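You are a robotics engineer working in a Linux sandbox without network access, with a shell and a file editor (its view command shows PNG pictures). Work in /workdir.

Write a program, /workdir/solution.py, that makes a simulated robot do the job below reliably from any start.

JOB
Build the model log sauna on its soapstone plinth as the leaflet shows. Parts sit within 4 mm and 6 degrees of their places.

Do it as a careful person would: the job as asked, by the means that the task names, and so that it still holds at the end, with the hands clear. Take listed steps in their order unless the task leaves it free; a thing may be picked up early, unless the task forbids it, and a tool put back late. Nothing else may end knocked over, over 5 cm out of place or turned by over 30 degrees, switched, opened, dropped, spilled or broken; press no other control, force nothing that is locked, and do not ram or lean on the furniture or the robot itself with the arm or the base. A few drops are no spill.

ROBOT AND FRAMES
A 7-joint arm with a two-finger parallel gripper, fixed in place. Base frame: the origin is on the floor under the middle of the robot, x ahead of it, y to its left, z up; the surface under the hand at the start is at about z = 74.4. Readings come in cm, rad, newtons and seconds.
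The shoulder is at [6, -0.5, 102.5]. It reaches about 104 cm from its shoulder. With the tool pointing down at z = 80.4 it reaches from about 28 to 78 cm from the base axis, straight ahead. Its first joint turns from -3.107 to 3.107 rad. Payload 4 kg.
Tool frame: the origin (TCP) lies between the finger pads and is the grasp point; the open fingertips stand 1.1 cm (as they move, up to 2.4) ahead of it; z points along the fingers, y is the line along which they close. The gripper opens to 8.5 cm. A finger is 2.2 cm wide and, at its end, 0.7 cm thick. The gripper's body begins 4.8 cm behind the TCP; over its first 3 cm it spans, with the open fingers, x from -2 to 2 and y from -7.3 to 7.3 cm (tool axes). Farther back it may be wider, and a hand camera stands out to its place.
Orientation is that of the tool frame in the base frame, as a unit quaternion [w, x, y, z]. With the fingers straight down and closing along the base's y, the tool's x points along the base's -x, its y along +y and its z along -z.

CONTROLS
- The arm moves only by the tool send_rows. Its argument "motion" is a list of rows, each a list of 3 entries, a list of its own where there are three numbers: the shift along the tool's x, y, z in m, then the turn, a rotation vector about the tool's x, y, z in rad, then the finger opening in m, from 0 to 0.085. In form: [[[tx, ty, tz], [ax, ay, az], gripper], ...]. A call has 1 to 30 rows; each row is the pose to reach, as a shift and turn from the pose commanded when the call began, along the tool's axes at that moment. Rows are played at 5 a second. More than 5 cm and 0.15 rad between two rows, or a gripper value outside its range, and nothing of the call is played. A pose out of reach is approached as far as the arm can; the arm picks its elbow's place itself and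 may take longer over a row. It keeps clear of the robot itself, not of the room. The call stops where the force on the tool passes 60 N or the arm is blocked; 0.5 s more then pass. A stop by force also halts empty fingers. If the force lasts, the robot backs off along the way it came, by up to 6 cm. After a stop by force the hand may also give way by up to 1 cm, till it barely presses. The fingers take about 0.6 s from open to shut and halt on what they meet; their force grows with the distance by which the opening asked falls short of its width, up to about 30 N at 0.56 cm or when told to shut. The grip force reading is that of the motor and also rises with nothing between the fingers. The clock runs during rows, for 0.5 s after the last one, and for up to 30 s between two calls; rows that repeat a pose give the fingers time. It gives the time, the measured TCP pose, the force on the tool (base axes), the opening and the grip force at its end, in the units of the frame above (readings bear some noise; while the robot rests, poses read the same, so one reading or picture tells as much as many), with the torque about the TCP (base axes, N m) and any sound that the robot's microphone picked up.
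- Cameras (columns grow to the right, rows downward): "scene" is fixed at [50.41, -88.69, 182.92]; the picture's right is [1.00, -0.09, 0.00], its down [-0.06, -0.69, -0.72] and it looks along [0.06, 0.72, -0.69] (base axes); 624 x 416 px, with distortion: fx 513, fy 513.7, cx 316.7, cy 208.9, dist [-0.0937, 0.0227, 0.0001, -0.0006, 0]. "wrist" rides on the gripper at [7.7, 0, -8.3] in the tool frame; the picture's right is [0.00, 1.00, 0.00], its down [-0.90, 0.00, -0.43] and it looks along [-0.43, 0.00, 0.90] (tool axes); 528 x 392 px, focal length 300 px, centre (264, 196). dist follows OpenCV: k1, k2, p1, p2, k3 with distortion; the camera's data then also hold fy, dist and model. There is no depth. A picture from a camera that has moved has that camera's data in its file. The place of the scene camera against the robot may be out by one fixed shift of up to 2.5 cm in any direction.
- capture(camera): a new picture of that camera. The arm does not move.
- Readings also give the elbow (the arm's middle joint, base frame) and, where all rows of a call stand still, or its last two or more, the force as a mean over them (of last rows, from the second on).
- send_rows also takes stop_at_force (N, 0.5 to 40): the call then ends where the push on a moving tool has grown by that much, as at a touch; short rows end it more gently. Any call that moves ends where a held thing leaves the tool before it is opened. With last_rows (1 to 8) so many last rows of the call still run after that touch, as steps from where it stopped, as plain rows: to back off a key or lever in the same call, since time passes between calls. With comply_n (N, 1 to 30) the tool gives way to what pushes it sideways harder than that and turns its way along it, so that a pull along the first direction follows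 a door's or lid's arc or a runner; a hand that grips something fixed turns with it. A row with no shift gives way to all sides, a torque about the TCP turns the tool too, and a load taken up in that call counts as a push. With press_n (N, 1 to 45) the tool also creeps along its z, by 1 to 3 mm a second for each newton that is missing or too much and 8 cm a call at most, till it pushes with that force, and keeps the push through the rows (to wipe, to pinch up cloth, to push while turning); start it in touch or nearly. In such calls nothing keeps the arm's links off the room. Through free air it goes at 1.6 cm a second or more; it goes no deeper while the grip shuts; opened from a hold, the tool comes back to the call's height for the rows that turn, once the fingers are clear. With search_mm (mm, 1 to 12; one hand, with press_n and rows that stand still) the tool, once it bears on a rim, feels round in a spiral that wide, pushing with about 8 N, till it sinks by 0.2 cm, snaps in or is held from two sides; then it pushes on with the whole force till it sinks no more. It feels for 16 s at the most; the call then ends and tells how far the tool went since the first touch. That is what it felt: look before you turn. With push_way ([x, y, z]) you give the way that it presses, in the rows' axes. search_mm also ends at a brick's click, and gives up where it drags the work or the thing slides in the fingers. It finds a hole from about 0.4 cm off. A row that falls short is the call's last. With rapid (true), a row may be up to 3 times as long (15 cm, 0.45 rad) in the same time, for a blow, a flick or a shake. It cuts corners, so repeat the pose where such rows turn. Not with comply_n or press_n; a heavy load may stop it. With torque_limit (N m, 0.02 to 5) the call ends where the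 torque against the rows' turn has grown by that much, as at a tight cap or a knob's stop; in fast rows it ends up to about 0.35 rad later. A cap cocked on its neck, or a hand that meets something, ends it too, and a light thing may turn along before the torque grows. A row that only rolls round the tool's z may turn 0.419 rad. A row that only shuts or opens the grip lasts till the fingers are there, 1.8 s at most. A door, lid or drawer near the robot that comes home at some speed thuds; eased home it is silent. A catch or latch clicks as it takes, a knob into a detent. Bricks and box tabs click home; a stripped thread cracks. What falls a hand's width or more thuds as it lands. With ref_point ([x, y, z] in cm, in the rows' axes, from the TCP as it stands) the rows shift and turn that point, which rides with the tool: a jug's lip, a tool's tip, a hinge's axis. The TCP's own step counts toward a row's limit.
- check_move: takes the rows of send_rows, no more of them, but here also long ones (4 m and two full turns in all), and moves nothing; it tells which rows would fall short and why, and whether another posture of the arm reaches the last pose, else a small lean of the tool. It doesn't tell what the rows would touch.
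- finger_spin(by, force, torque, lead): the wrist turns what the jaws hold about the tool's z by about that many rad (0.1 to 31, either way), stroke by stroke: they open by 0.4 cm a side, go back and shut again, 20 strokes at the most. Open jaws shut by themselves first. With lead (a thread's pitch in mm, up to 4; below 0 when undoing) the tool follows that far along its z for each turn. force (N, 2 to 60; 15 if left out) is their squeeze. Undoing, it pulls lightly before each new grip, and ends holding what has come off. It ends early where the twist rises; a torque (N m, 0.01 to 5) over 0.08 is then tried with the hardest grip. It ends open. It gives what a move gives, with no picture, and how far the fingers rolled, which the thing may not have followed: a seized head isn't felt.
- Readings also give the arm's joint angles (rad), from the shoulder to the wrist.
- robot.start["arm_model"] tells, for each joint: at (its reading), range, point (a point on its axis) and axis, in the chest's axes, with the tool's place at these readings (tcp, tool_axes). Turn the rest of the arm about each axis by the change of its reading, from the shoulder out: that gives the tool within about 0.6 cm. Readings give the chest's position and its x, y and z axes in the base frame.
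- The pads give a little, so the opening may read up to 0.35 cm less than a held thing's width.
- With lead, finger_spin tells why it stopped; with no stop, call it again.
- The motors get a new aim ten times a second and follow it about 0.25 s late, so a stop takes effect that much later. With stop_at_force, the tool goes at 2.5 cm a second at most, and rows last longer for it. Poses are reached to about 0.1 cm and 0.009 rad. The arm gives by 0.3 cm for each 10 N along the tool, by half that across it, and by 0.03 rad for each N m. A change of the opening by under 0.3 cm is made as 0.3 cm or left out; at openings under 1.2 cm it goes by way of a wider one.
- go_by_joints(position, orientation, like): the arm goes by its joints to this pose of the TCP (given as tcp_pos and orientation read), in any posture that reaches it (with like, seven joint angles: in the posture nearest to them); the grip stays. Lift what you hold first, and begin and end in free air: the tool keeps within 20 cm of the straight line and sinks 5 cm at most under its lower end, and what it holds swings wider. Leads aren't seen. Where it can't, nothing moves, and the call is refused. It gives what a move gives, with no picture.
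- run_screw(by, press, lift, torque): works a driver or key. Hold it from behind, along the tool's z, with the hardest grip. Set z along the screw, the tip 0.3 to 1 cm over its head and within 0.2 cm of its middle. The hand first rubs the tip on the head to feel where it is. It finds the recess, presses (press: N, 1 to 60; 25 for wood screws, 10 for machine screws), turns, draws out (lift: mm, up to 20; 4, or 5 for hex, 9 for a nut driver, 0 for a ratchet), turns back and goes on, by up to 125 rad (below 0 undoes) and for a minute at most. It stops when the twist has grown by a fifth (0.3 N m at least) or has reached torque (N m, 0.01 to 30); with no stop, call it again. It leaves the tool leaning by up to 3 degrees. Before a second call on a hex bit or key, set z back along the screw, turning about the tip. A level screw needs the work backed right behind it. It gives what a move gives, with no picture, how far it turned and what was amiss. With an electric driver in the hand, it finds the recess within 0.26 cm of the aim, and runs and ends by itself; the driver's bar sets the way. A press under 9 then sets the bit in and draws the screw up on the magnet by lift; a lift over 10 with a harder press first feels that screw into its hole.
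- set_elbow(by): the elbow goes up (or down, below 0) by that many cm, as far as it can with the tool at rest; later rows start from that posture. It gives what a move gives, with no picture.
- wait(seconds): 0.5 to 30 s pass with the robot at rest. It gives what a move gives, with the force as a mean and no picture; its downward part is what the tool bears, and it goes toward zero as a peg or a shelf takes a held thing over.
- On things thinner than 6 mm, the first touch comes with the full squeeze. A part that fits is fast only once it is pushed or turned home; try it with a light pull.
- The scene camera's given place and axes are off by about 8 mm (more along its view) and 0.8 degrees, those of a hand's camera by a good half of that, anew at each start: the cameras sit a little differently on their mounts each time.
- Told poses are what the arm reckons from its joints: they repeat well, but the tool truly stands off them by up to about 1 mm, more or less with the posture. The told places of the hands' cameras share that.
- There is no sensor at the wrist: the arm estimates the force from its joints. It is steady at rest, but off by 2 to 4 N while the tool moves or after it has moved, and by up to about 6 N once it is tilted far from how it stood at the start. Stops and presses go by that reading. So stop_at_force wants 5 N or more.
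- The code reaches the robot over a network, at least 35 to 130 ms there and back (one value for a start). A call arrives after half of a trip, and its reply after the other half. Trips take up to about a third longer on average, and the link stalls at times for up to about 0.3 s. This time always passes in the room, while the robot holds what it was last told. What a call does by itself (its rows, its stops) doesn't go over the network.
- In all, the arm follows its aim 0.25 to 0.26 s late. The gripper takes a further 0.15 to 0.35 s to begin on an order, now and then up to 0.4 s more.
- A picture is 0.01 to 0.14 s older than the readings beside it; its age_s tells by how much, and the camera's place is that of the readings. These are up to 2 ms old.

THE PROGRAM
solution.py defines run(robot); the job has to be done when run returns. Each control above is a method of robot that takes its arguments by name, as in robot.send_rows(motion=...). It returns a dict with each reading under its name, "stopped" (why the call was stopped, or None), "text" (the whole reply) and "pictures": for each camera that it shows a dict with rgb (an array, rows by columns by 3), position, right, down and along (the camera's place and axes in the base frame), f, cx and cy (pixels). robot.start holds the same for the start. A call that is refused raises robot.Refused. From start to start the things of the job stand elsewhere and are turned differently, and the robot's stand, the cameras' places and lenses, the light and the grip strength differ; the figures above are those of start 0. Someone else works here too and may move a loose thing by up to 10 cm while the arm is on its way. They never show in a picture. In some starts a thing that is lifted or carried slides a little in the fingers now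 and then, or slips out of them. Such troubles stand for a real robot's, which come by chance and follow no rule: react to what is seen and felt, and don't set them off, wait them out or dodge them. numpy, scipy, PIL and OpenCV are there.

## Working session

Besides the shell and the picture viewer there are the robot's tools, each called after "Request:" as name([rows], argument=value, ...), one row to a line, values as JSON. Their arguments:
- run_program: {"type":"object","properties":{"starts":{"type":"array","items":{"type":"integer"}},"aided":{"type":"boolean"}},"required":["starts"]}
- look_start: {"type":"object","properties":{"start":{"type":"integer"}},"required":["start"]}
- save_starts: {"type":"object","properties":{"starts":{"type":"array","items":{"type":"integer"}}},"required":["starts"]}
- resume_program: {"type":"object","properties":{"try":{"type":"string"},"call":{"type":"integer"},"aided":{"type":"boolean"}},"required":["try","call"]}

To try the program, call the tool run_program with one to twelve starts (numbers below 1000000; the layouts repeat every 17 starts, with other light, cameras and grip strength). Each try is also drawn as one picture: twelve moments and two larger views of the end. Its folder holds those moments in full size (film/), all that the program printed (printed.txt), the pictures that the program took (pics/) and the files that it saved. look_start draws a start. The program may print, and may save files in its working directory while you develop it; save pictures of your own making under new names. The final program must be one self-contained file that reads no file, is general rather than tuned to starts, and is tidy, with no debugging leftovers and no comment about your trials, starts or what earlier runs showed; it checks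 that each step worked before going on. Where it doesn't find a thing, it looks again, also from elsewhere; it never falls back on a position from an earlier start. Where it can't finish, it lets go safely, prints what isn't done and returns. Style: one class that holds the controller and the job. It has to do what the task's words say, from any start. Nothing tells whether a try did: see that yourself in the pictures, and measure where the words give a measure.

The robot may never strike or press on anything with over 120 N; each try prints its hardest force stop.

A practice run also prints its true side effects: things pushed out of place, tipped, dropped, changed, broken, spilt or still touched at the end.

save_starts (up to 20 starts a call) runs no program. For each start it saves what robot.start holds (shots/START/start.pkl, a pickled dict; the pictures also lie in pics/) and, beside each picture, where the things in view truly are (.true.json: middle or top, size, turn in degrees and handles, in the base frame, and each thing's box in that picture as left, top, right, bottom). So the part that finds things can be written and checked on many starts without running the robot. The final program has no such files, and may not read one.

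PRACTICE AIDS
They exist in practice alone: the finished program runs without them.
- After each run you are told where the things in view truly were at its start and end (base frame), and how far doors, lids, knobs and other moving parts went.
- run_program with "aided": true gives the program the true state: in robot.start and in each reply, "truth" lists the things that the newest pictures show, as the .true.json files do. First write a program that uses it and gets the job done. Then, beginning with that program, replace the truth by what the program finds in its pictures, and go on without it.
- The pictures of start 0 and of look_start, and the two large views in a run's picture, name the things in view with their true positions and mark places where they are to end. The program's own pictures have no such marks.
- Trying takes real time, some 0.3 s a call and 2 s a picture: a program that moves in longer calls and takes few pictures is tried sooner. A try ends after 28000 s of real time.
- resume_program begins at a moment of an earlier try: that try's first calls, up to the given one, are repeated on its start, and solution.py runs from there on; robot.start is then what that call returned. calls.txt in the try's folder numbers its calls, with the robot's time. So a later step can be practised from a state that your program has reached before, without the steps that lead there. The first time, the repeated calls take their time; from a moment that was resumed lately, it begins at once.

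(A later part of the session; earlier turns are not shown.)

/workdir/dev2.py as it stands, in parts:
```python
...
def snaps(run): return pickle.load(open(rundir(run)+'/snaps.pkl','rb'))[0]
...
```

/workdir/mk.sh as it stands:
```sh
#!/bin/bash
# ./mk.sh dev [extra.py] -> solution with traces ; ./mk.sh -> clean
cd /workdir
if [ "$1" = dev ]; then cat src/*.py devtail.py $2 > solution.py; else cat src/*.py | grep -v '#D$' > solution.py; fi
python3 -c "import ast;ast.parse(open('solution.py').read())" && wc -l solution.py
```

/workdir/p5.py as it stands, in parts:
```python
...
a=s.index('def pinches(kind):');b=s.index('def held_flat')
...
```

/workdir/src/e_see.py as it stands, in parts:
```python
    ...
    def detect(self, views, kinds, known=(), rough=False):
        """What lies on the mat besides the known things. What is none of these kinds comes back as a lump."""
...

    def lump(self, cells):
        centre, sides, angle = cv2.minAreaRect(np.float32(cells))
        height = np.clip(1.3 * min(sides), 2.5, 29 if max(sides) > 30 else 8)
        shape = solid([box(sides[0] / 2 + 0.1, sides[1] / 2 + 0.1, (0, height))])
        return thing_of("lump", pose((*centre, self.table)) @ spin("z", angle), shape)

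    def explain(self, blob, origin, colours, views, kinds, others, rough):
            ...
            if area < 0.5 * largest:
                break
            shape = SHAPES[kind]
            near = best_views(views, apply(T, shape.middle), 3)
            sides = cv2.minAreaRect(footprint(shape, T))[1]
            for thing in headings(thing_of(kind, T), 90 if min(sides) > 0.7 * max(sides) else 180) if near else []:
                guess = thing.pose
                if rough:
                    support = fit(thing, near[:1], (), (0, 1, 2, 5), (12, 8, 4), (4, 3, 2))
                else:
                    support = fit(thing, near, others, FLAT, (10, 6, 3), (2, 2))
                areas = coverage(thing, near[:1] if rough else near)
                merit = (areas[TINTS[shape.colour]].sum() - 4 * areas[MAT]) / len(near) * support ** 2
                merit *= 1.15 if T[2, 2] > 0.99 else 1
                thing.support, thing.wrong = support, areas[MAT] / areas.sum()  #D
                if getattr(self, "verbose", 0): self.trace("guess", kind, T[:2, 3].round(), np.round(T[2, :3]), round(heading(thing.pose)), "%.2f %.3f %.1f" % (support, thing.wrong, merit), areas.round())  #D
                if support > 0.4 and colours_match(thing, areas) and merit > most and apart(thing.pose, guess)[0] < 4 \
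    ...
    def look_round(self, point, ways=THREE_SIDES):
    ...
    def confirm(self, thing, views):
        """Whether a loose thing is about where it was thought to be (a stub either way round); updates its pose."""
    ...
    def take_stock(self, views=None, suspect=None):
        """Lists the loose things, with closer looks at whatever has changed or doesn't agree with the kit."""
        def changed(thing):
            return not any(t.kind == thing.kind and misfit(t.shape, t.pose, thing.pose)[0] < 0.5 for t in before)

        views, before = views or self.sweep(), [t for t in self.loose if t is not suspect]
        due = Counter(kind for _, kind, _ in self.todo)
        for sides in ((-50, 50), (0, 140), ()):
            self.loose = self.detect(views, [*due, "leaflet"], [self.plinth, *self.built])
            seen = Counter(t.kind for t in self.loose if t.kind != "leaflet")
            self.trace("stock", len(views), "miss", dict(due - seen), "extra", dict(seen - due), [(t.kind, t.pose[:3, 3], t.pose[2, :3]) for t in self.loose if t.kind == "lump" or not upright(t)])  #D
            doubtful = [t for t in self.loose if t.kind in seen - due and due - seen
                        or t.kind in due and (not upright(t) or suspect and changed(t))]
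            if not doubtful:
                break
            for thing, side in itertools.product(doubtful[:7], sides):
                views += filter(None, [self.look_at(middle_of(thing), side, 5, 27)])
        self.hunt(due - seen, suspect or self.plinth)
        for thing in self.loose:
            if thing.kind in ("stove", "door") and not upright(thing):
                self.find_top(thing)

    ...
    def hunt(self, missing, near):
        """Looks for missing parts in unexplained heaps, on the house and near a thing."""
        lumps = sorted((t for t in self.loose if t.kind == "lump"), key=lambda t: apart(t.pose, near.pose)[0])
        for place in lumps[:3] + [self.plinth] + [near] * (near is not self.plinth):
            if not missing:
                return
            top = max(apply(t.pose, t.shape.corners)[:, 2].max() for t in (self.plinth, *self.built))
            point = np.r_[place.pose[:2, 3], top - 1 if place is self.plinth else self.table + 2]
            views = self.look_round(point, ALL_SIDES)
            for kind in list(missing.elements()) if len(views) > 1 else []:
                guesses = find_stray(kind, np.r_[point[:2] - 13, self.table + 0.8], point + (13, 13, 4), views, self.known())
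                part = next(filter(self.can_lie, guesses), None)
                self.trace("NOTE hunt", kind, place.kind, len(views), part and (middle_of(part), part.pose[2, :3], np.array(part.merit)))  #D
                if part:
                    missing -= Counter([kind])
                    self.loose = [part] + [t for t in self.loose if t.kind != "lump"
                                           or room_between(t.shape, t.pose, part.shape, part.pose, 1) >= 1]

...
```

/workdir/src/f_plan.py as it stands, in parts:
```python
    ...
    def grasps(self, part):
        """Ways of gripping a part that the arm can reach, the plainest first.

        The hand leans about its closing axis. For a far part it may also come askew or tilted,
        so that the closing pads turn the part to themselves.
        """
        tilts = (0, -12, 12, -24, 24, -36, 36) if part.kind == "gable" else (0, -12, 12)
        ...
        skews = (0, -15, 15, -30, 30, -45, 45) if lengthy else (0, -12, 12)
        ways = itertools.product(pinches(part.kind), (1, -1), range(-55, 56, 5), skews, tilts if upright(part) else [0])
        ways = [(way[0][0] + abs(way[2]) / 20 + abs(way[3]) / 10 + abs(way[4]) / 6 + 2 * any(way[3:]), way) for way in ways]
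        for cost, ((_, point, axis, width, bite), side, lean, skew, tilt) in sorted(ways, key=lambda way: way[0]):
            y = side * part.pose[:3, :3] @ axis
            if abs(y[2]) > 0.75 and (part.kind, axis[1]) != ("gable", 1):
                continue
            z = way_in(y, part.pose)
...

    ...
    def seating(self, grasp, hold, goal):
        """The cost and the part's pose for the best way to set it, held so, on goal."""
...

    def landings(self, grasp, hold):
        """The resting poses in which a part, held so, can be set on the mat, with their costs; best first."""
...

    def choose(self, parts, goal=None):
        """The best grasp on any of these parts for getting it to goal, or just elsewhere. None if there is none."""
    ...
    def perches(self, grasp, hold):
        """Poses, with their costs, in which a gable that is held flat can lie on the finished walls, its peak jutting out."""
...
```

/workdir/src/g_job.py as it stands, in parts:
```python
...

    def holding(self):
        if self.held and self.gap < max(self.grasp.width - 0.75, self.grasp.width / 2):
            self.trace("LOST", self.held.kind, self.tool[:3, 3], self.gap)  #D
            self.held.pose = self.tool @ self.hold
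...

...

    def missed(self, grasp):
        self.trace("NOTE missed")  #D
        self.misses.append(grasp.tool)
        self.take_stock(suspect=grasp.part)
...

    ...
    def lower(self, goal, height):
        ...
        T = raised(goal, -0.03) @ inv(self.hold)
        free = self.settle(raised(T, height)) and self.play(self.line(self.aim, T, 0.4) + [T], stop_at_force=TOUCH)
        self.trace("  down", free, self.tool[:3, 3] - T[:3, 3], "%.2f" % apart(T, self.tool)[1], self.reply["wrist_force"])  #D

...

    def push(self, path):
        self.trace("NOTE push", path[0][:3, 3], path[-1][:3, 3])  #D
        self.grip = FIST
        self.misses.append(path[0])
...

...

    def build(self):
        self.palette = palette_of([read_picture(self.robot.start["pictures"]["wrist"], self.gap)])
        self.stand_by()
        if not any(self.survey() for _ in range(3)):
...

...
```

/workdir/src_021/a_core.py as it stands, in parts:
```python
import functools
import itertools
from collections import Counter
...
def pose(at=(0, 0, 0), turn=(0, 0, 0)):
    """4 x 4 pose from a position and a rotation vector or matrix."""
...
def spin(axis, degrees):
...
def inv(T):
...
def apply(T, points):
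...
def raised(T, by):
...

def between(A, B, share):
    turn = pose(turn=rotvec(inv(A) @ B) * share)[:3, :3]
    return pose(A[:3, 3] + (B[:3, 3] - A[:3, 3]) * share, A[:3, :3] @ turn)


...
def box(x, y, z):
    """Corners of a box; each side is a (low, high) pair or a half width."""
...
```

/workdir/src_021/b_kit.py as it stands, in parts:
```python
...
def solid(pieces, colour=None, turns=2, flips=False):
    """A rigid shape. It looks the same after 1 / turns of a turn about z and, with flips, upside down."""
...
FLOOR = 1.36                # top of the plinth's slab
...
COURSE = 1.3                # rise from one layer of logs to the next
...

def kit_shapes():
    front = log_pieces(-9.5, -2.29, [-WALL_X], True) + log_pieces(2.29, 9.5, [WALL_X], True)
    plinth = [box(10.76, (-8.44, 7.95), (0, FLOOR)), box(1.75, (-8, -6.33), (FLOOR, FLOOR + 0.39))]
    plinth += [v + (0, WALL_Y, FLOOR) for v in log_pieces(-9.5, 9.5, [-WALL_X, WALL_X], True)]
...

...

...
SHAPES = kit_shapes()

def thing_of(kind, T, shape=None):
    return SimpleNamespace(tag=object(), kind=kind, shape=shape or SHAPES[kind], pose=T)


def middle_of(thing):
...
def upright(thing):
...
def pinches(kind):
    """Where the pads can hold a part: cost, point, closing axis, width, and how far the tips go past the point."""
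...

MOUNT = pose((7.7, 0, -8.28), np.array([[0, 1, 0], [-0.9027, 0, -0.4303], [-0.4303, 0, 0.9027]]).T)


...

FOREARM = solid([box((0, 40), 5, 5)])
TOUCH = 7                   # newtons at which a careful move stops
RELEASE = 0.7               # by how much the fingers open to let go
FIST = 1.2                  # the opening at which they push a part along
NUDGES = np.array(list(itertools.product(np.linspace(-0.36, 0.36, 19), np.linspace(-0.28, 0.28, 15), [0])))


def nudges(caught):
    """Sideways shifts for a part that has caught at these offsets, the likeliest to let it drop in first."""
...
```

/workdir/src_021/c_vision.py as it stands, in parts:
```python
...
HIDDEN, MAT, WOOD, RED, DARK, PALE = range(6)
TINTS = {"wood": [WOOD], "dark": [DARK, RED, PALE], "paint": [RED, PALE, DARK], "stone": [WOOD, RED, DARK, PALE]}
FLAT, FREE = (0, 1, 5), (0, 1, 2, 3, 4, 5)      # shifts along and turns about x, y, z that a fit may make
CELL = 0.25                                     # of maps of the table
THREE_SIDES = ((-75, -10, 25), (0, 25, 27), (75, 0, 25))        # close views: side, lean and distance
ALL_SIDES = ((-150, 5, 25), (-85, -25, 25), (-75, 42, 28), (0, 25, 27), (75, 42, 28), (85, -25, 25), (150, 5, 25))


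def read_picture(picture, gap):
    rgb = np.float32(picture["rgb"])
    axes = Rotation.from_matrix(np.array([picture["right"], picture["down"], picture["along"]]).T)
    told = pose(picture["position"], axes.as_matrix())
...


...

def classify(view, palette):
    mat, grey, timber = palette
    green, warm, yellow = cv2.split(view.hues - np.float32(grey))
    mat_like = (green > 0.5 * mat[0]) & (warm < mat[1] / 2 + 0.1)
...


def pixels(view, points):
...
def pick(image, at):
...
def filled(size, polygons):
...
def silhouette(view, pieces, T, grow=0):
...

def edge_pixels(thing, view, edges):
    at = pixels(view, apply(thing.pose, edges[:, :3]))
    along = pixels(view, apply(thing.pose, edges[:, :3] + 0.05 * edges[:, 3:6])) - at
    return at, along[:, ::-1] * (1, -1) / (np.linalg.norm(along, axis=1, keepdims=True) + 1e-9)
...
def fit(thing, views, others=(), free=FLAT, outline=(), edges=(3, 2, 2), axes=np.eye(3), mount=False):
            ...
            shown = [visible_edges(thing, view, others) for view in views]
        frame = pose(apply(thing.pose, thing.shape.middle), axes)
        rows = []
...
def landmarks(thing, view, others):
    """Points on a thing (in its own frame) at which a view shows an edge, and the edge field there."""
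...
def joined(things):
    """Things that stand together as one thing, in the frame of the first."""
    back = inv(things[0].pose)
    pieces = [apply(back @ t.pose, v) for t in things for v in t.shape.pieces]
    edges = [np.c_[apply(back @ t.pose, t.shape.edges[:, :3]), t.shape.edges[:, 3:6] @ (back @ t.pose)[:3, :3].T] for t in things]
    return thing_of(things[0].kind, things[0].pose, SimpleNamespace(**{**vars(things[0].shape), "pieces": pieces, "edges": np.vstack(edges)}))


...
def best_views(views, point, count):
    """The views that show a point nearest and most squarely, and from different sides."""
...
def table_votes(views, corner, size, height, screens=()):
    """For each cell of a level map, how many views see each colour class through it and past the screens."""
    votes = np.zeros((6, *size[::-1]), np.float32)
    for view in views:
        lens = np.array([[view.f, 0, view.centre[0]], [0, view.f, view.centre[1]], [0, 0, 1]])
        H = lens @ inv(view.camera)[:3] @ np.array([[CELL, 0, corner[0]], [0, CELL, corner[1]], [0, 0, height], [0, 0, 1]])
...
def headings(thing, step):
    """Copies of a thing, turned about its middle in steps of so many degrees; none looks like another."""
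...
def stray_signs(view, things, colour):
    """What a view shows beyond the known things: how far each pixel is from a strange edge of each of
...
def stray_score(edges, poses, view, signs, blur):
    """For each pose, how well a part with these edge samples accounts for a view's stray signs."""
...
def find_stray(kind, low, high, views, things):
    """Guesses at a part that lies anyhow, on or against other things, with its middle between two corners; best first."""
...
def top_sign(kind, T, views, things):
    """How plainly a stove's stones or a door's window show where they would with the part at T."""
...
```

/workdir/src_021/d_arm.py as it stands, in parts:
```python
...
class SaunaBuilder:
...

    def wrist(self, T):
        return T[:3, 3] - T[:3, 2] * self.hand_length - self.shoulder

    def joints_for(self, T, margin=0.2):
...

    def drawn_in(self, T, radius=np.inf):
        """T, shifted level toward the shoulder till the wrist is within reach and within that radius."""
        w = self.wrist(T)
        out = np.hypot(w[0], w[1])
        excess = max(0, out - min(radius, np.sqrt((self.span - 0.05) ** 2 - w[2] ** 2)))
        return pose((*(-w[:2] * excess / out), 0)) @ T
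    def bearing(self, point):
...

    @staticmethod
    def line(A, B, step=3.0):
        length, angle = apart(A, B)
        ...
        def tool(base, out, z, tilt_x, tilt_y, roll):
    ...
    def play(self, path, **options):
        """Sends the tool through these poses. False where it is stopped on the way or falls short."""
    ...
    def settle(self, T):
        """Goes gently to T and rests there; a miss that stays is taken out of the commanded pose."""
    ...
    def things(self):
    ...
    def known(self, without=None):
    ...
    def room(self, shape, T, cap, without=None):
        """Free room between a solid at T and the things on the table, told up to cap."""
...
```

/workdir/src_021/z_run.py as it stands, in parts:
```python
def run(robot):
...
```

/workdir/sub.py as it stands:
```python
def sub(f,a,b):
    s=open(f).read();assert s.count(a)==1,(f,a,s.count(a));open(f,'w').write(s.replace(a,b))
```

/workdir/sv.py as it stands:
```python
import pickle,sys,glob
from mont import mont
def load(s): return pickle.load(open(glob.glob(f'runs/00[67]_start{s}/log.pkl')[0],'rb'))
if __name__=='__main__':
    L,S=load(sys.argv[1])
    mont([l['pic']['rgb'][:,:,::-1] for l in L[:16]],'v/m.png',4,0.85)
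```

View /workdir/v/m.png

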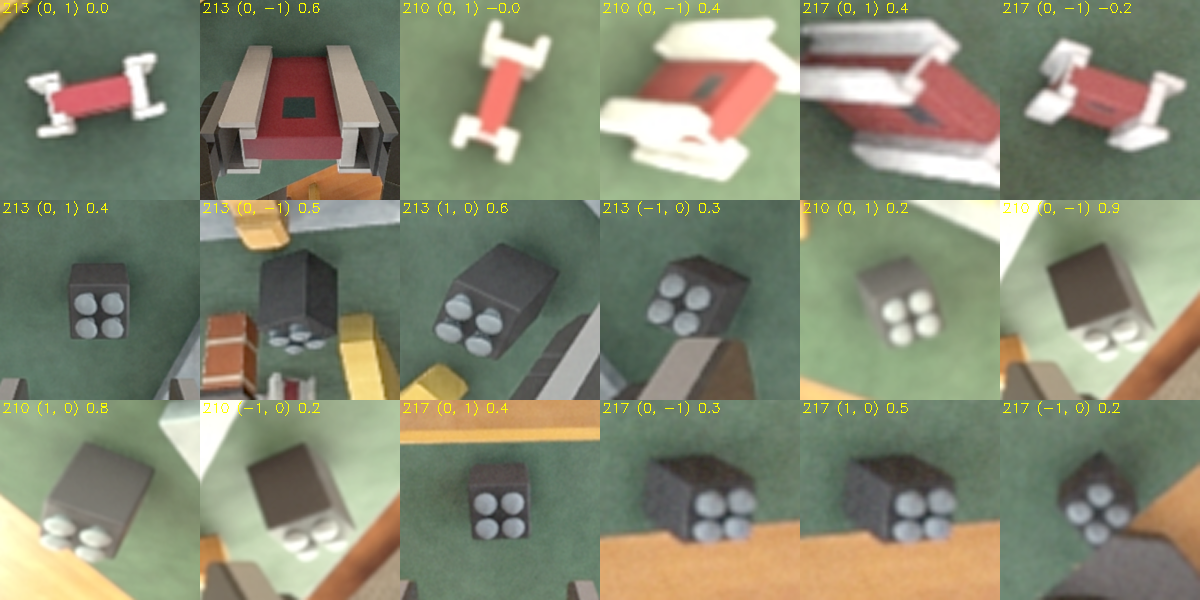

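```bash
cd /workdir && cat > lint.py <<'E'
import ast,re,collections,subprocess
src=subprocess.run("cat src/*.py | grep -v '#D$'",shell=True,capture_output=True,text=True).stdout
tree=ast.parse(src)
loads=collections.Counter(n.id for n in ast.walk(tree) if isinstance(n,ast.Name) and isinstance(n.ctx,ast.Load))
attrs=collections.Counter(n.attr for n in ast.walk(tree) if isinstance(n,ast.Attribute) and isinstance(n.ctx,ast.Load))
for n in tree.body:
    names=[n.name] if isinstance(n,(ast.FunctionDef,ast.ClassDef)) else [a.asname or a.name for a in n.names] if isinstance(n,(ast.Import,ast.ImportFrom)) else [m.id for m in ast.walk(n) if isinstance(m,ast.Name) and isinstance(m.ctx,ast.Store)]
    for k in names:
        if not loads[k]: print('unused',k)
    if isinstance(n,ast.ClassDef):
        defined={f.name for f in n.body if isinstance(f,ast.FunctionDef)}|{m.attr for m in ast.walk(n) if isinstance(m,ast.Attribute) and isinstance(m.ctx,ast.Store)}
        for k in defined:
            if not attrs[k]: print('unused attr',k)
        for m in ast.walk(n):
            if isinstance(m,ast.Attribute) and isinstance(m.value,ast.Name) and m.value.id=='self' and m.attr not in defined: print('undefined',m.attr)
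for f in ast.walk(tree):
    if isinstance(f,ast.FunctionDef):
        L={m.id for m in ast.walk(f) if isinstance(m,ast.Name) and isinstance(m.ctx,ast.Load)}
        S={m.id for m in ast.walk(f) if isinstance(m,ast.Name) and isinstance(m.ctx,ast.Store)}|{a.arg for a in f.args.args}
        for k in S-L-{'_'}: print('unused local',f.name,k)
    if isinstance(f,ast.Call) and getattr(f.func,'id','')=='SimpleNamespace':
        for k in f.keywords:
            if k.arg and not attrs[k.arg]: print('unused field',k.arg)
import glob
for fn in sorted(glob.glob('src/*.py')):
    for i,l in enumerate(open(fn),1):
        if len(l)>121 and not l.rstrip().endswith('#D'): print(fn[4],i,len(l)-1,l.rstrip())
E
python3 lint.py
```

```text
unused attr __init__
unused run
unused local landings self
unused local lower free
unused field tag
b 159 122                          "short log": ((0, -1.1, 1.1, -2.1, 2.1), (-6.3, 6.3)), "stub log": ((-1.45,), (-2.9, 2.8))}[kind]
c 153 130                 rows.append(np.c_[offset, weight, np.abs(samples[:, 3]) > 0.7, moves, -np.c_[pull, np.cross(seen, pull)] * mount])
c 186 121     row, column = np.nonzero(silhouette(view, thing.shape.pieces, thing.pose, 1) & (np.linalg.norm(field, axis=2) > 0.4))
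c 188 130     chosen = np.hstack([np.flatnonzero(group)[::1 + group.sum() // most] for group, most in ((crosswise, 400), (~crosswise, 80))])
c 219 130     edges = [np.c_[apply(back @ t.pose, t.shape.edges[:, :3]), t.shape.edges[:, 3:6] @ (back @ t.pose)[:3, :3].T] for t in things]
c 220 142     return thing_of(things[0].kind, things[0].pose, SimpleNamespace(**{**vars(things[0].shape), "pieces": pieces, "edges": np.vstack(edges)}))
c 257 123         H = lens @ inv(view.camera)[:3] @ np.array([[CELL, 0, corner[0]], [0, CELL, corner[1]], [0, 0, height], [0, 0, 1]])
c 328 128     gaps = [cv2.distanceTransform(np.uint8(~strange | (np.cos(angle - k * np.pi / 4) < 0.8)), cv2.DIST_L2, 3) for k in range(8)]
c 329 142     alike = filled(view.size, [pixels(view, apply(t.pose, v)) for t in things if t.shape.colour in (colour, "stone") for v in t.shape.pieces])
c 340 141     at, way, one, other = ((seen[..., :3].reshape(-1, 3) @ np.float32(edges[:, k:k + 3].T)).reshape(len(poses), 3, -1) for k in (0, 3, 6, 9))
c 343 127     column, row = (np.int32(v * view.f + (c + 0.5)).clip(0, n - 1) for v, c, n in zip((x, y), view.centre.tolist(), view.size))
c 351 122     """Guesses at a part that lies anyhow, on or against other things, with its middle between two corners; best first."""
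c 393 127             signs.append(pick(view.light, at).std() if kind == "stove" else np.isin(pick(view.labels, at), (MAT, DARK)).mean())
d 176 134         T = pose((*self.shoulder[:2], self.table + 36)) @ spin("z", self.bearing(self.aim[:3, 3])) @ pose((45, 0, 0)) @ spin("x", 180)
e 107 125                  for radius, step in ((36, 34), (58, 22), (80, 17)) for angle in np.arange(-7, 8) * step if abs(angle) < 125]
e 157 125         for start, outline in itertools.product(headings(thing, 180) if thing.kind == "stub log" else [thing], ((8, 4), ())):
e 206 125                 guesses = find_stray(kind, np.r_[point[:2] - 13, self.table + 0.8], point + (13, 13, 4), views, self.known())
f 14 124         ways = [(way[0][0] + abs(way[2]) / 20 + abs(way[3]) / 10 + abs(way[4]) / 6 + 2 * any(way[3:]), way) for way in ways]
f 133 126         """Poses, with their costs, in which a gable that is held flat can lie on the finished walls, its peak jutting out."""
f 135 128         for end, shift in itertools.product((0, 180), (0, -1, 1)) if sum(t.kind == "long log" for t in self.built) == 4 else []:
f 136 129             T = self.plinth.pose @ spin("z", end) @ pose((6.5, shift, FLOOR + 6 * COURSE + 2.16)) @ spin("z", 90) @ spin("x", 90)
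f 143 123         """The perch from which a level hand can best take the held gable by its faces; failing that, a spot on the mat."""
g 16 126         over = self.drawn_in(raised(pose(-4 * grasp.tool[:3, 2]) @ grasp.tool, 9 if part.kind == "roof" else max(5, top + 2)))
g 89 132                 nudge = next((n for n in nudges(caught) if self.room(part.shape, raised(target @ pose(n), height), 0.1) > 0), nudge)
```

```bash
cd /workdir && cp -r src src_023 && python3 - <<'E'
from sub import sub
A,B,C,D,Ee,F,G=['src/%s.py'%n for n in 'a_core b_kit c_vision d_arm e_see f_plan g_job'.split()]
sub(A,'import functools\n','''"""Builds the model log sauna on its soapstone plinth, in the leaflet's order.

Models of the kit's parts are fitted to the pictures of the hand's camera. Each part is looked at before it is
gripped, followed in the fingers, lowered by touch and looked at again once it has been let go of.
Lengths are in cm; a pose is a 4 x 4 matrix in the base frame unless it is said otherwise.
"""
import functools
''')
sub(A,'''def between(A, B, share):
''','''def between(A, B, share):
    """The pose that lies that share of the way from A to B."""
''')
sub(B,'''def thing_of(kind, T, shape=None):
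''','''def thing_of(kind, T, shape=None):
    """A thing at a pose; its tag makes it equal to itself alone."""
''')
sub(B,'''def kit_shapes():
''','''def kit_shapes():
    """The solids of the plinth, of the leaflet on its stand and of each kind of part."""
''')
sub(B,'''                         "short log": ((0, -1.1, 1.1, -2.1, 2.1), (-6.3, 6.3)), "stub log": ((-1.45,), (-2.9, 2.8))}[kind]
''','''                         "short log": ((0, -1.1, 1.1, -2.1, 2.1), (-6.3, 6.3)),
                         "stub log": ((-1.45,), (-2.9, 2.8))}[kind]
''')
sub(B,'''MOUNT = pose((7.7, 0, -8.28), np.array([[0, 1, 0], [-0.9027, 0, -0.4303], [-0.4303, 0, 0.9027]]).T)
''','''MOUNT = pose((7.7, 0, -8.28), np.array([[0, 1, 0], [-0.9027, 0, -0.4303], [-0.4303, 0, 0.9027]]).T)    # its camera
FOREARM = solid([box((0, 40), 5, 5)])
TOUCH = 7                   # newtons at which a careful move stops
WIDEST = 8.5                # the fingers' full opening
RELEASE = 0.7               # by how much they open to let go
FIST = 1.2                  # the opening at which they push a part along
NUDGES = np.array(list(itertools.product(np.linspace(-0.36, 0.36, 19), np.linspace(-0.28, 0.28, 15), [0])))
''')
sub(B,'''FOREARM = solid([box((0, 40), 5, 5)])
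TOUCH = 7                   # newtons at which a careful move stops
RELEASE = 0.7               # by how much the fingers open to let go
FIST = 1.2                  # the opening at which they push a part along
NUDGES = np.array(list(itertools.product(np.linspace(-0.36, 0.36, 19), np.linspace(-0.28, 0.28, 15), [0])))


''','')
for f in (D,Ee,F,G):
    s=open(f).read();import re
    s=re.sub(r'(?<![\d.])8\.5(?!\d)','WIDEST',s);open(f,'w').write(s)

sub(C,'''FLAT, FREE = (0, 1, 5), (0, 1, 2, 3, 4, 5)      # shifts along and turns about x, y, z that a fit may make
CELL = 0.25                                     # of maps of the table
THREE_SIDES = ((-75, -10, 25), (0, 25, 27), (75, 0, 25))        # close views: side, lean and distance
''','''FLAT, LEVEL, FREE = (0, 1, 5), (0, 1, 2, 5), (0, 1, 2, 3, 4, 5)     # a fit's shifts along and turns about x, y, z
CELL = 0.25                                                         # of maps of the table
THREE_SIDES = ((-75, -10, 25), (0, 25, 27), (75, 0, 25))            # close views: side, lean and distance
''')
s=open(Ee).read();s=s.replace('(0, 1, 2, 5)','LEVEL');open(Ee,'w').write(s)
sub(C,'''def read_picture(picture, gap):
''','''def read_picture(picture, gap):
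    """A view: a picture of the hand's camera, with its lens and its pose."""
''')
sub(C,'''def classify(view, palette):
''','''def classify(view, palette):
    """Gives each pixel of a view its colour class."""
''')
sub(C,'''def edge_pixels(thing, view, edges):
''','''def edge_pixels(thing, view, edges):
    """Where edge samples lie in a view, and the directions across them."""
''')
sub(C,'''                rows.append(np.c_[offset, weight, np.abs(samples[:, 3]) > 0.7, moves, -np.c_[pull, np.cross(seen, pull)] * mount])
''','''                camera_moves = -np.c_[pull, np.cross(seen, pull)] * mount
                rows.append(np.c_[offset, weight, np.abs(samples[:, 3]) > 0.7, moves, camera_moves])
''')
sub(C,'''    row, column = np.nonzero(silhouette(view, thing.shape.pieces, thing.pose, 1) & (np.linalg.norm(field, axis=2) > 0.4))
    crosswise = field[row, column, 0] < 0.25
    chosen = np.hstack([np.flatnonzero(group)[::1 + group.sum() // most] for group, most in ((crosswise, 400), (~crosswise, 80))])
''','''    strong = np.linalg.norm(field, axis=2) > 0.4
    row, column = np.nonzero(strong & silhouette(view, thing.shape.pieces, thing.pose, 1))
    crosswise = field[row, column, 0] < 0.25
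    chosen = np.hstack([np.flatnonzero(group)[::1 + group.sum() // most]
                        for group, most in ((crosswise, 400), (~crosswise, 80))])
''')
sub(C,'''    back = inv(things[0].pose)
    pieces = [apply(back @ t.pose, v) for t in things for v in t.shape.pieces]
    edges = [np.c_[apply(back @ t.pose, t.shape.edges[:, :3]), t.shape.edges[:, 3:6] @ (back @ t.pose)[:3, :3].T] for t in things]
    return thing_of(things[0].kind, things[0].pose, SimpleNamespace(**{**vars(things[0].shape), "pieces": pieces, "edges": np.vstack(edges)}))
''','''    first, pieces, edges = things[0], [], []
    for thing in things:
        T = inv(first.pose) @ thing.pose
        pieces += [apply(T, v) for v in thing.shape.pieces]
        edges.append(np.c_[apply(T, thing.shape.edges[:, :3]), thing.shape.edges[:, 3:6] @ T[:3, :3].T])
    shape = SimpleNamespace(**{**vars(first.shape), "pieces": pieces, "edges": np.vstack(edges)})
    return thing_of(first.kind, first.pose, shape)
''')
sub(C,'''    votes = np.zeros((6, *size[::-1]), np.float32)
''','''    votes = np.zeros((6, *size[::-1]), np.float32)
    place = np.array([[CELL, 0, corner[0]], [0, CELL, corner[1]], [0, 0, height], [0, 0, 1]])
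''')
sub(C,'@ np.array([[CELL, 0, corner[0]], [0, CELL, corner[1]], [0, 0, height], [0, 0, 1]])\n','@ place\n')
sub(C,'''    gaps = [cv2.distanceTransform(np.uint8(~strange | (np.cos(angle - k * np.pi / 4) < 0.8)), cv2.DIST_L2, 3) for k in range(8)]
    alike = filled(view.size, [pixels(view, apply(t.pose, v)) for t in things if t.shape.colour in (colour, "stone") for v in t.shape.pieces])
''','''    gaps = [cv2.distanceTransform(np.uint8(~strange | (np.cos(angle - k * np.pi / 4) < 0.8)), cv2.DIST_L2, 3)
            for k in range(8)]
    alike = filled(view.size, [pixels(view, apply(t.pose, v))
                               for t in things if t.shape.colour in (colour, "stone") for v in t.shape.pieces])
''')
sub(C,'''    at, way, one, other = ((seen[..., :3].reshape(-1, 3) @ np.float32(edges[:, k:k + 3].T)).reshape(len(poses), 3, -1) for k in (0, 3, 6, 9))
''','''    turns = seen[..., :3].reshape(-1, 3)
    at, way, one, other = ((turns @ np.float32(edges[:, k:k + 3].T)).reshape(len(poses), 3, -1) for k in (0, 3, 6, 9))
''')
sub(C,'''    column, row = (np.int32(v * view.f + (c + 0.5)).clip(0, n - 1) for v, c, n in zip((x, y), view.centre.tolist(), view.size))
''','''    column, row = (np.int32(v * view.f + (c + 0.5)).clip(0, n - 1)
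                   for v, c, n in zip((x, y), view.centre.tolist(), view.size))
''')
sub(C,'Guesses at a part that lies anyhow, on or against other things, with its middle between two corners; best first.','Guesses, best first, at a part that lies anyhow among other things, with its middle between two corners.')
sub(C,'''            signs.append(pick(view.light, at).std() if kind == "stove" else np.isin(pick(view.labels, at), (MAT, DARK)).mean())
''','''            dark = np.isin(pick(view.labels, at), (MAT, DARK))
            signs.append(pick(view.light, at).std() if kind == "stove" else dark.mean())
''')
s=open(C).read();s=s.replace('apply(thing.pose, thing.shape.middle)','middle_of(thing)');open(C,'w').write(s)
sub(D,'''        T = pose((*self.shoulder[:2], self.table + 36)) @ spin("z", self.bearing(self.aim[:3, 3])) @ pose((45, 0, 0)) @ spin("x", 180)
''','''        about = pose((*self.shoulder[:2], self.table + 36)) @ spin("z", self.bearing(self.aim[:3, 3]))
        T = about @ pose((45, 0, 0)) @ spin("x", 180)
''')
sub(D,'''    def wrist(self, T):
''','''    def wrist(self, T):
        """The way from the shoulder to the wrist with the tool at T."""
''')
sub(Ee,'''                 for radius, step in ((36, 34), (58, 22), (80, 17)) for angle in np.arange(-7, 8) * step if abs(angle) < 125]
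''','''                 for radius, step in ((36, 34), (58, 22), (80, 17))
                 for angle in np.arange(-7, 8) * step if abs(angle) < 125]
''')
sub(Ee,'''        for start, outline in itertools.product(headings(thing, 180) if thing.kind == "stub log" else [thing], ((8, 4), ())):
            guess = thing_of(thing.kind, start.pose)
''','''        ways = headings(thing, 180) if thing.kind == "stub log" else [thing]
        for way, outline in itertools.product(ways, ((8, 4), ())):
            guess = thing_of(thing.kind, way.pose)
''')
sub(Ee,'''                guesses = find_stray(kind, np.r_[point[:2] - 13, self.table + 0.8], point + (13, 13, 4), views, self.known())
                part = next(filter(self.can_lie, guesses), None)
''','''                part = next(filter(self.can_lie, find_stray(kind, low, high, views, self.known())), None)
''')
sub(Ee,'''            views = self.look_round(point, ALL_SIDES)
''','''            low, high = np.r_[point[:2] - 13, self.table + 0.8], point + (13, 13, 4)
            views = self.look_round(point, ALL_SIDES)
''')
sub(Ee,'''    def lump(self, cells):
''','''    def lump(self, cells):
        """A box round something unknown, for the arm to keep clear of."""
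''')
sub(F,'''        ways = itertools.product(pinches(part.kind), (1, -1), range(-55, 56, 5), skews, tilts if upright(part) else [0])
        ways = [(way[0][0] + abs(way[2]) / 20 + abs(way[3]) / 10 + abs(way[4]) / 6 + 2 * any(way[3:]), way) for way in ways]
        for cost, ((_, point, axis, width, bite), side, lean, skew, tilt) in sorted(ways, key=lambda way: way[0]):
''','''        stances = list(itertools.product((1, -1), range(-55, 56, 5), skews, tilts if upright(part) else [0]))
        ways = [(cost + abs(lean) / 20 + abs(skew) / 10 + abs(tilt) / 6 + 2 * bool(skew or tilt),
                 *pinch, side, lean, skew, tilt)
                for cost, *pinch in pinches(part.kind) for side, lean, skew, tilt in stances]
        for cost, point, axis, width, bite, side, lean, skew, tilt in sorted(ways, key=lambda way: way[0]):
''')
sub(F,'''    def landings(self, grasp, hold):''','''    @staticmethod
    def landings(grasp, hold):''')
sub(F,'''        """Poses, with their costs, in which a gable that is held flat can lie on the finished walls, its peak jutting out."""
        found = []
        for end, shift in itertools.product((0, 180), (0, -1, 1)) if sum(t.kind == "long log" for t in self.built) == 4 else []:
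            T = self.plinth.pose @ spin("z", end) @ pose((6.5, shift, FLOOR + 6 * COURSE + 2.16)) @ spin("z", 90) @ spin("x", 90)
            cost, spot = self.seating(grasp, hold, T)
''','''        """Costs and poses in which a gable that is held flat can lie on the finished walls, its peak jutting out."""
        if any(kind.endswith("log") for _, kind, _ in self.todo):
            return []
        found = []
        for end, shift in itertools.product((0, 180), (0, -1, 1)):
            lying = pose((6.5, shift, FLOOR + 6 * COURSE + 2.16)) @ spin("z", 90) @ spin("x", 90)
            cost, spot = self.seating(grasp, hold, self.plinth.pose @ spin("z", end) @ lying)
''')
sub(F,'The perch from which a level hand can best take the held gable by its faces; failing that, a spot on the mat.','The perch from which a level hand can best take the held gable by its faces, or else a spot on the mat.')
sub(G,'''        over = self.drawn_in(raised(pose(-4 * grasp.tool[:3, 2]) @ grasp.tool, 9 if part.kind == "roof" else max(5, top + 2)))
''','''        height = 9 if part.kind == "roof" else max(5, top + 2)
        over = self.drawn_in(raised(pose(-4 * grasp.tool[:3, 2]) @ grasp.tool, height))
''')
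sub(G,'''                nudge = next((n for n in nudges(caught) if self.room(part.shape, raised(target @ pose(n), height), 0.1) > 0), nudge)
''','''                clear = (n for n in nudges(caught) if self.room(part.shape, raised(target @ pose(n), height), 0.1) > 0)
                nudge = next(clear, nudge)
''')
sub(G,'''        free = self.settle(raised(T, height)) and self.play(self.line(self.aim, T, 0.4) + [T], stop_at_force=TOUCH)
        self.trace("  down", free,''','''        if self.settle(raised(T, height)):
            self.play(self.line(self.aim, T, 0.4) + [T], stop_at_force=TOUCH)
        self.trace("  down", not self.reply["stopped"],''')
sub(G,'''    def holding(self):
''','''    def holding(self):
        """Whether the part is still between the pads."""
''')
sub(G,'''    def missed(self, grasp):
''','''    def missed(self, grasp):
        """Notes a grasp that came to nothing and looks where things lie now."""
''')
sub(G,'''    def push(self, path):
''','''    def push(self, path):
        """Pushes a part along with the shut fingers and looks where things lie then."""
''')
sub(G,'''    def build(self):
''','''    def build(self):
        """Surveys the table and goes through the leaflet, till it is done or one part has defied many goes."""
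''')
E
python3 lint.py; grep -n "axes" src/*.py | head -20; grep -n "def fit" src/c_vision.py
```

```text
unused attr __init__
unused run
unused field tag
src/b_kit.py:128:    return 1 if rise > -0.3 and any(axis[2] == 0 for axis in level_axes(kind, T)) else 2
src/b_kit.py:178:def level_axes(kind, T):
src/b_kit.py:179:    """The closing axes by which a part that lies so can be taken from above; those that can stand it up come first."""
src/c_vision.py:16:    axes = Rotation.from_matrix(np.array([picture["right"], picture["down"], picture["along"]]).T)
src/c_vision.py:17:    told = pose(picture["position"], axes.as_matrix())
src/c_vision.py:134:def fit(thing, views, others=(), free=FLAT, outline=(), edges=(3, 2, 2), axes=np.eye(3), mount=False):
src/c_vision.py:144:        frame = pose(middle_of(thing), axes)
src/f_plan.py:163:            spots, turns, axes = [], turns_to_go(kind, rest), level_axes(kind, rest)[:1]
src/f_plan.py:171:                    cost += 40 * turns * sum((about[:3, 1] @ T[:3, :3] @ axis) ** 2 for axis in axes)
134:def fit(thing, views, others=(), free=FLAT, outline=(), edges=(3, 2, 2), axes=np.eye(3), mount=False):
```

```bash
cd /workdir && grep -n "drawn_in(\|framed(\|edge_samples(" src/*.py | cut -c1-140; python3 - <<'E'
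from sub import sub
A,B,C,D,Ee,F,G=['src/%s.py'%n for n in 'a_core b_kit c_vision d_arm e_see f_plan g_job'.split()]
sub(C,'edges=(3, 2, 2), axes=np.eye(3), mount=False','edges=(3, 2, 2), mount=False')
sub(C,'pose(middle_of(thing), axes)','pose(middle_of(thing))')
sub(D,'''    def drawn_in(self, T, radius=np.inf):
        """T, shifted level toward the shoulder till the wrist is within reach and within that radius."""''','''    def drawn_in(self, T):
        """T, shifted level toward the shoulder till the wrist is within reach."""''')
sub(D,'out - min(radius, np.sqrt((self.span - 0.05) ** 2 - w[2] ** 2)))','out - np.sqrt((self.span - 0.05) ** 2 - w[2] ** 2))')
E
cat dev.py | head -12
cat > t41.py <<'E'
from dev2 import *
import hashlib
out=[]
for run in ['023_start213','023_start221']:
    S=snaps(run);ns=list(S);first=next(n for n in ns if any(p[0]=='door' for p in S[n]['loose']))
    b,_=at(run,first);V=[at(run,n,first)[1] for n in ns if n<first]
    b.loose=b.detect(V,[k for k in SHAPES if k!='plinth'],[b.plinth])
    out+=[t.pose for t in b.loose]
    for t in b.loose:
        if t.kind not in('lump','leaflet'): out.append(b.choose([t]).tool)
    t=b.loose[3];v=best_views(V,middle_of(t),1)[0]
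    out+=list(landmarks(t,v,[]));b.confirm(t,[v]);out.append(t.pose)
    out.append(joined(b.loose[2:5]).shape.edges)
    sg=stray_signs(v,b.known(t),'wood');out.append(stray_score(t.shape.edges,t.pose[None],v,sg,2))
    for k in('stove','door'): out.append(np.array(top_sign(k,[t for t in b.loose if t.kind==k][0].pose,V,[])))
    n=next(n for n in ns if len(S[n]['built'])==16);b,_=at(run,n);b.todo=b.todo[16:]
    g=thing_of('gable',pose((60,-10,b.table))@[r for r in SHAPES['gable'].rests if abs(r[2,1])>.9][0]);gr=b.choose([g]);out+=[p for c,p in b.perches(gr,gr.hold)];print(len(out))
print(hashlib.md5(np.hstack([np.ravel(o) for o in out]).round(4).tobytes()).hexdigest())
E
python3 t41.py; mv src src_new; cp -r src_023 src; python3 t41.py; rm -r src; mv src_new src
```

```text
src/a_core.py:125:def edge_samples(pieces, planes, spacing=0.25):
src/b_kit.py:32:        shape.edges = edge_samples(pieces, planes)
src/c_vision.py:63:def framed(view, at, margin=4):
src/c_vision.py:91:    shows = framed(view, at) & ~pick(view.fingers, at)
src/c_vision.py:255:    chosen, left = [], [v for v in views if framed(v, pixels(v, point))]
src/d_arm.py:63:    def drawn_in(self, T, radius=np.inf):
src/d_arm.py:92:            return self.drawn_in(T)
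src/d_arm.py:128:        T = self.drawn_in(raised(self.aim, by))
src/d_arm.py:166:        needed = [P[2, 3] + next((up for up in range(36) if self.is_clear(self.drawn_in(raised(P, up)), 1.8)), 36)
src/d_arm.py:170:        stops = [self.drawn_in(raised(P, z - P[2, 3])) for P, z in zip(path, heights)]
src/g_job.py:18:        over = self.drawn_in(raised(pose(-4 * grasp.tool[:3, 2]) @ grasp.tool, height))
src/g_job.py:25:        above = self.drawn_in(pose(-3.7 * grasp.way_in) @ T)
src/g_job.py:61:        self.travel(self.drawn_in(raised(target @ inv(self.hold), entry + 2.4)))
src/g_job.py:164:        if self.travel(self.drawn_in(raised(path[0], 4))) and self.settle(path[0]):
import pickle,sys,glob,time,os
for f in sorted(glob.glob('/workdir/src/[a-c]*.py')): exec(compile(open(f).read(),f,'exec'))
from mont import mont
from sv import load
np.set_printoptions(precision=3,suppress=True,linewidth=200)
PAL=np.array([[0,0,0],[0,140,0],[0,200,255],[0,0,255],[90,60,60],[230,230,230]],np.uint8)
def rgb_of(v): return v.rgb[:,:,::-1] if hasattr(v,'rgb') else np.uint8(((v.soft/16)**2).clip(0,255))[:,:,::-1]
def draw(v,things,focus=None,size=620,pad=15,crop=None):
    U=[pixels(v,apply(t.pose,visible_edges(t,v,things)[:,:3])) if t.shape.colour else np.zeros((0,2)) for t in things]
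    x0,y0,x1,y1=crop or (0,0,528,392)
    if focus is not None and len(U[focus]):
        uv=U[focus];x0,y0=np.maximum(uv.min(0)-pad,0).astype(int);x1,y1=(uv.max(0)+pad).astype(int)
51
105
5a2e00ba85952bbaaf2fba344babe84b
51
105
5a2e00ba85952bbaaf2fba344babe84b
```

```bash
cd /workdir && ./mk.sh && grep -n "trace\|snapshot\|#D\|open(\|pickle\|truth" solution.py
```

```text
1681 solution.py
```

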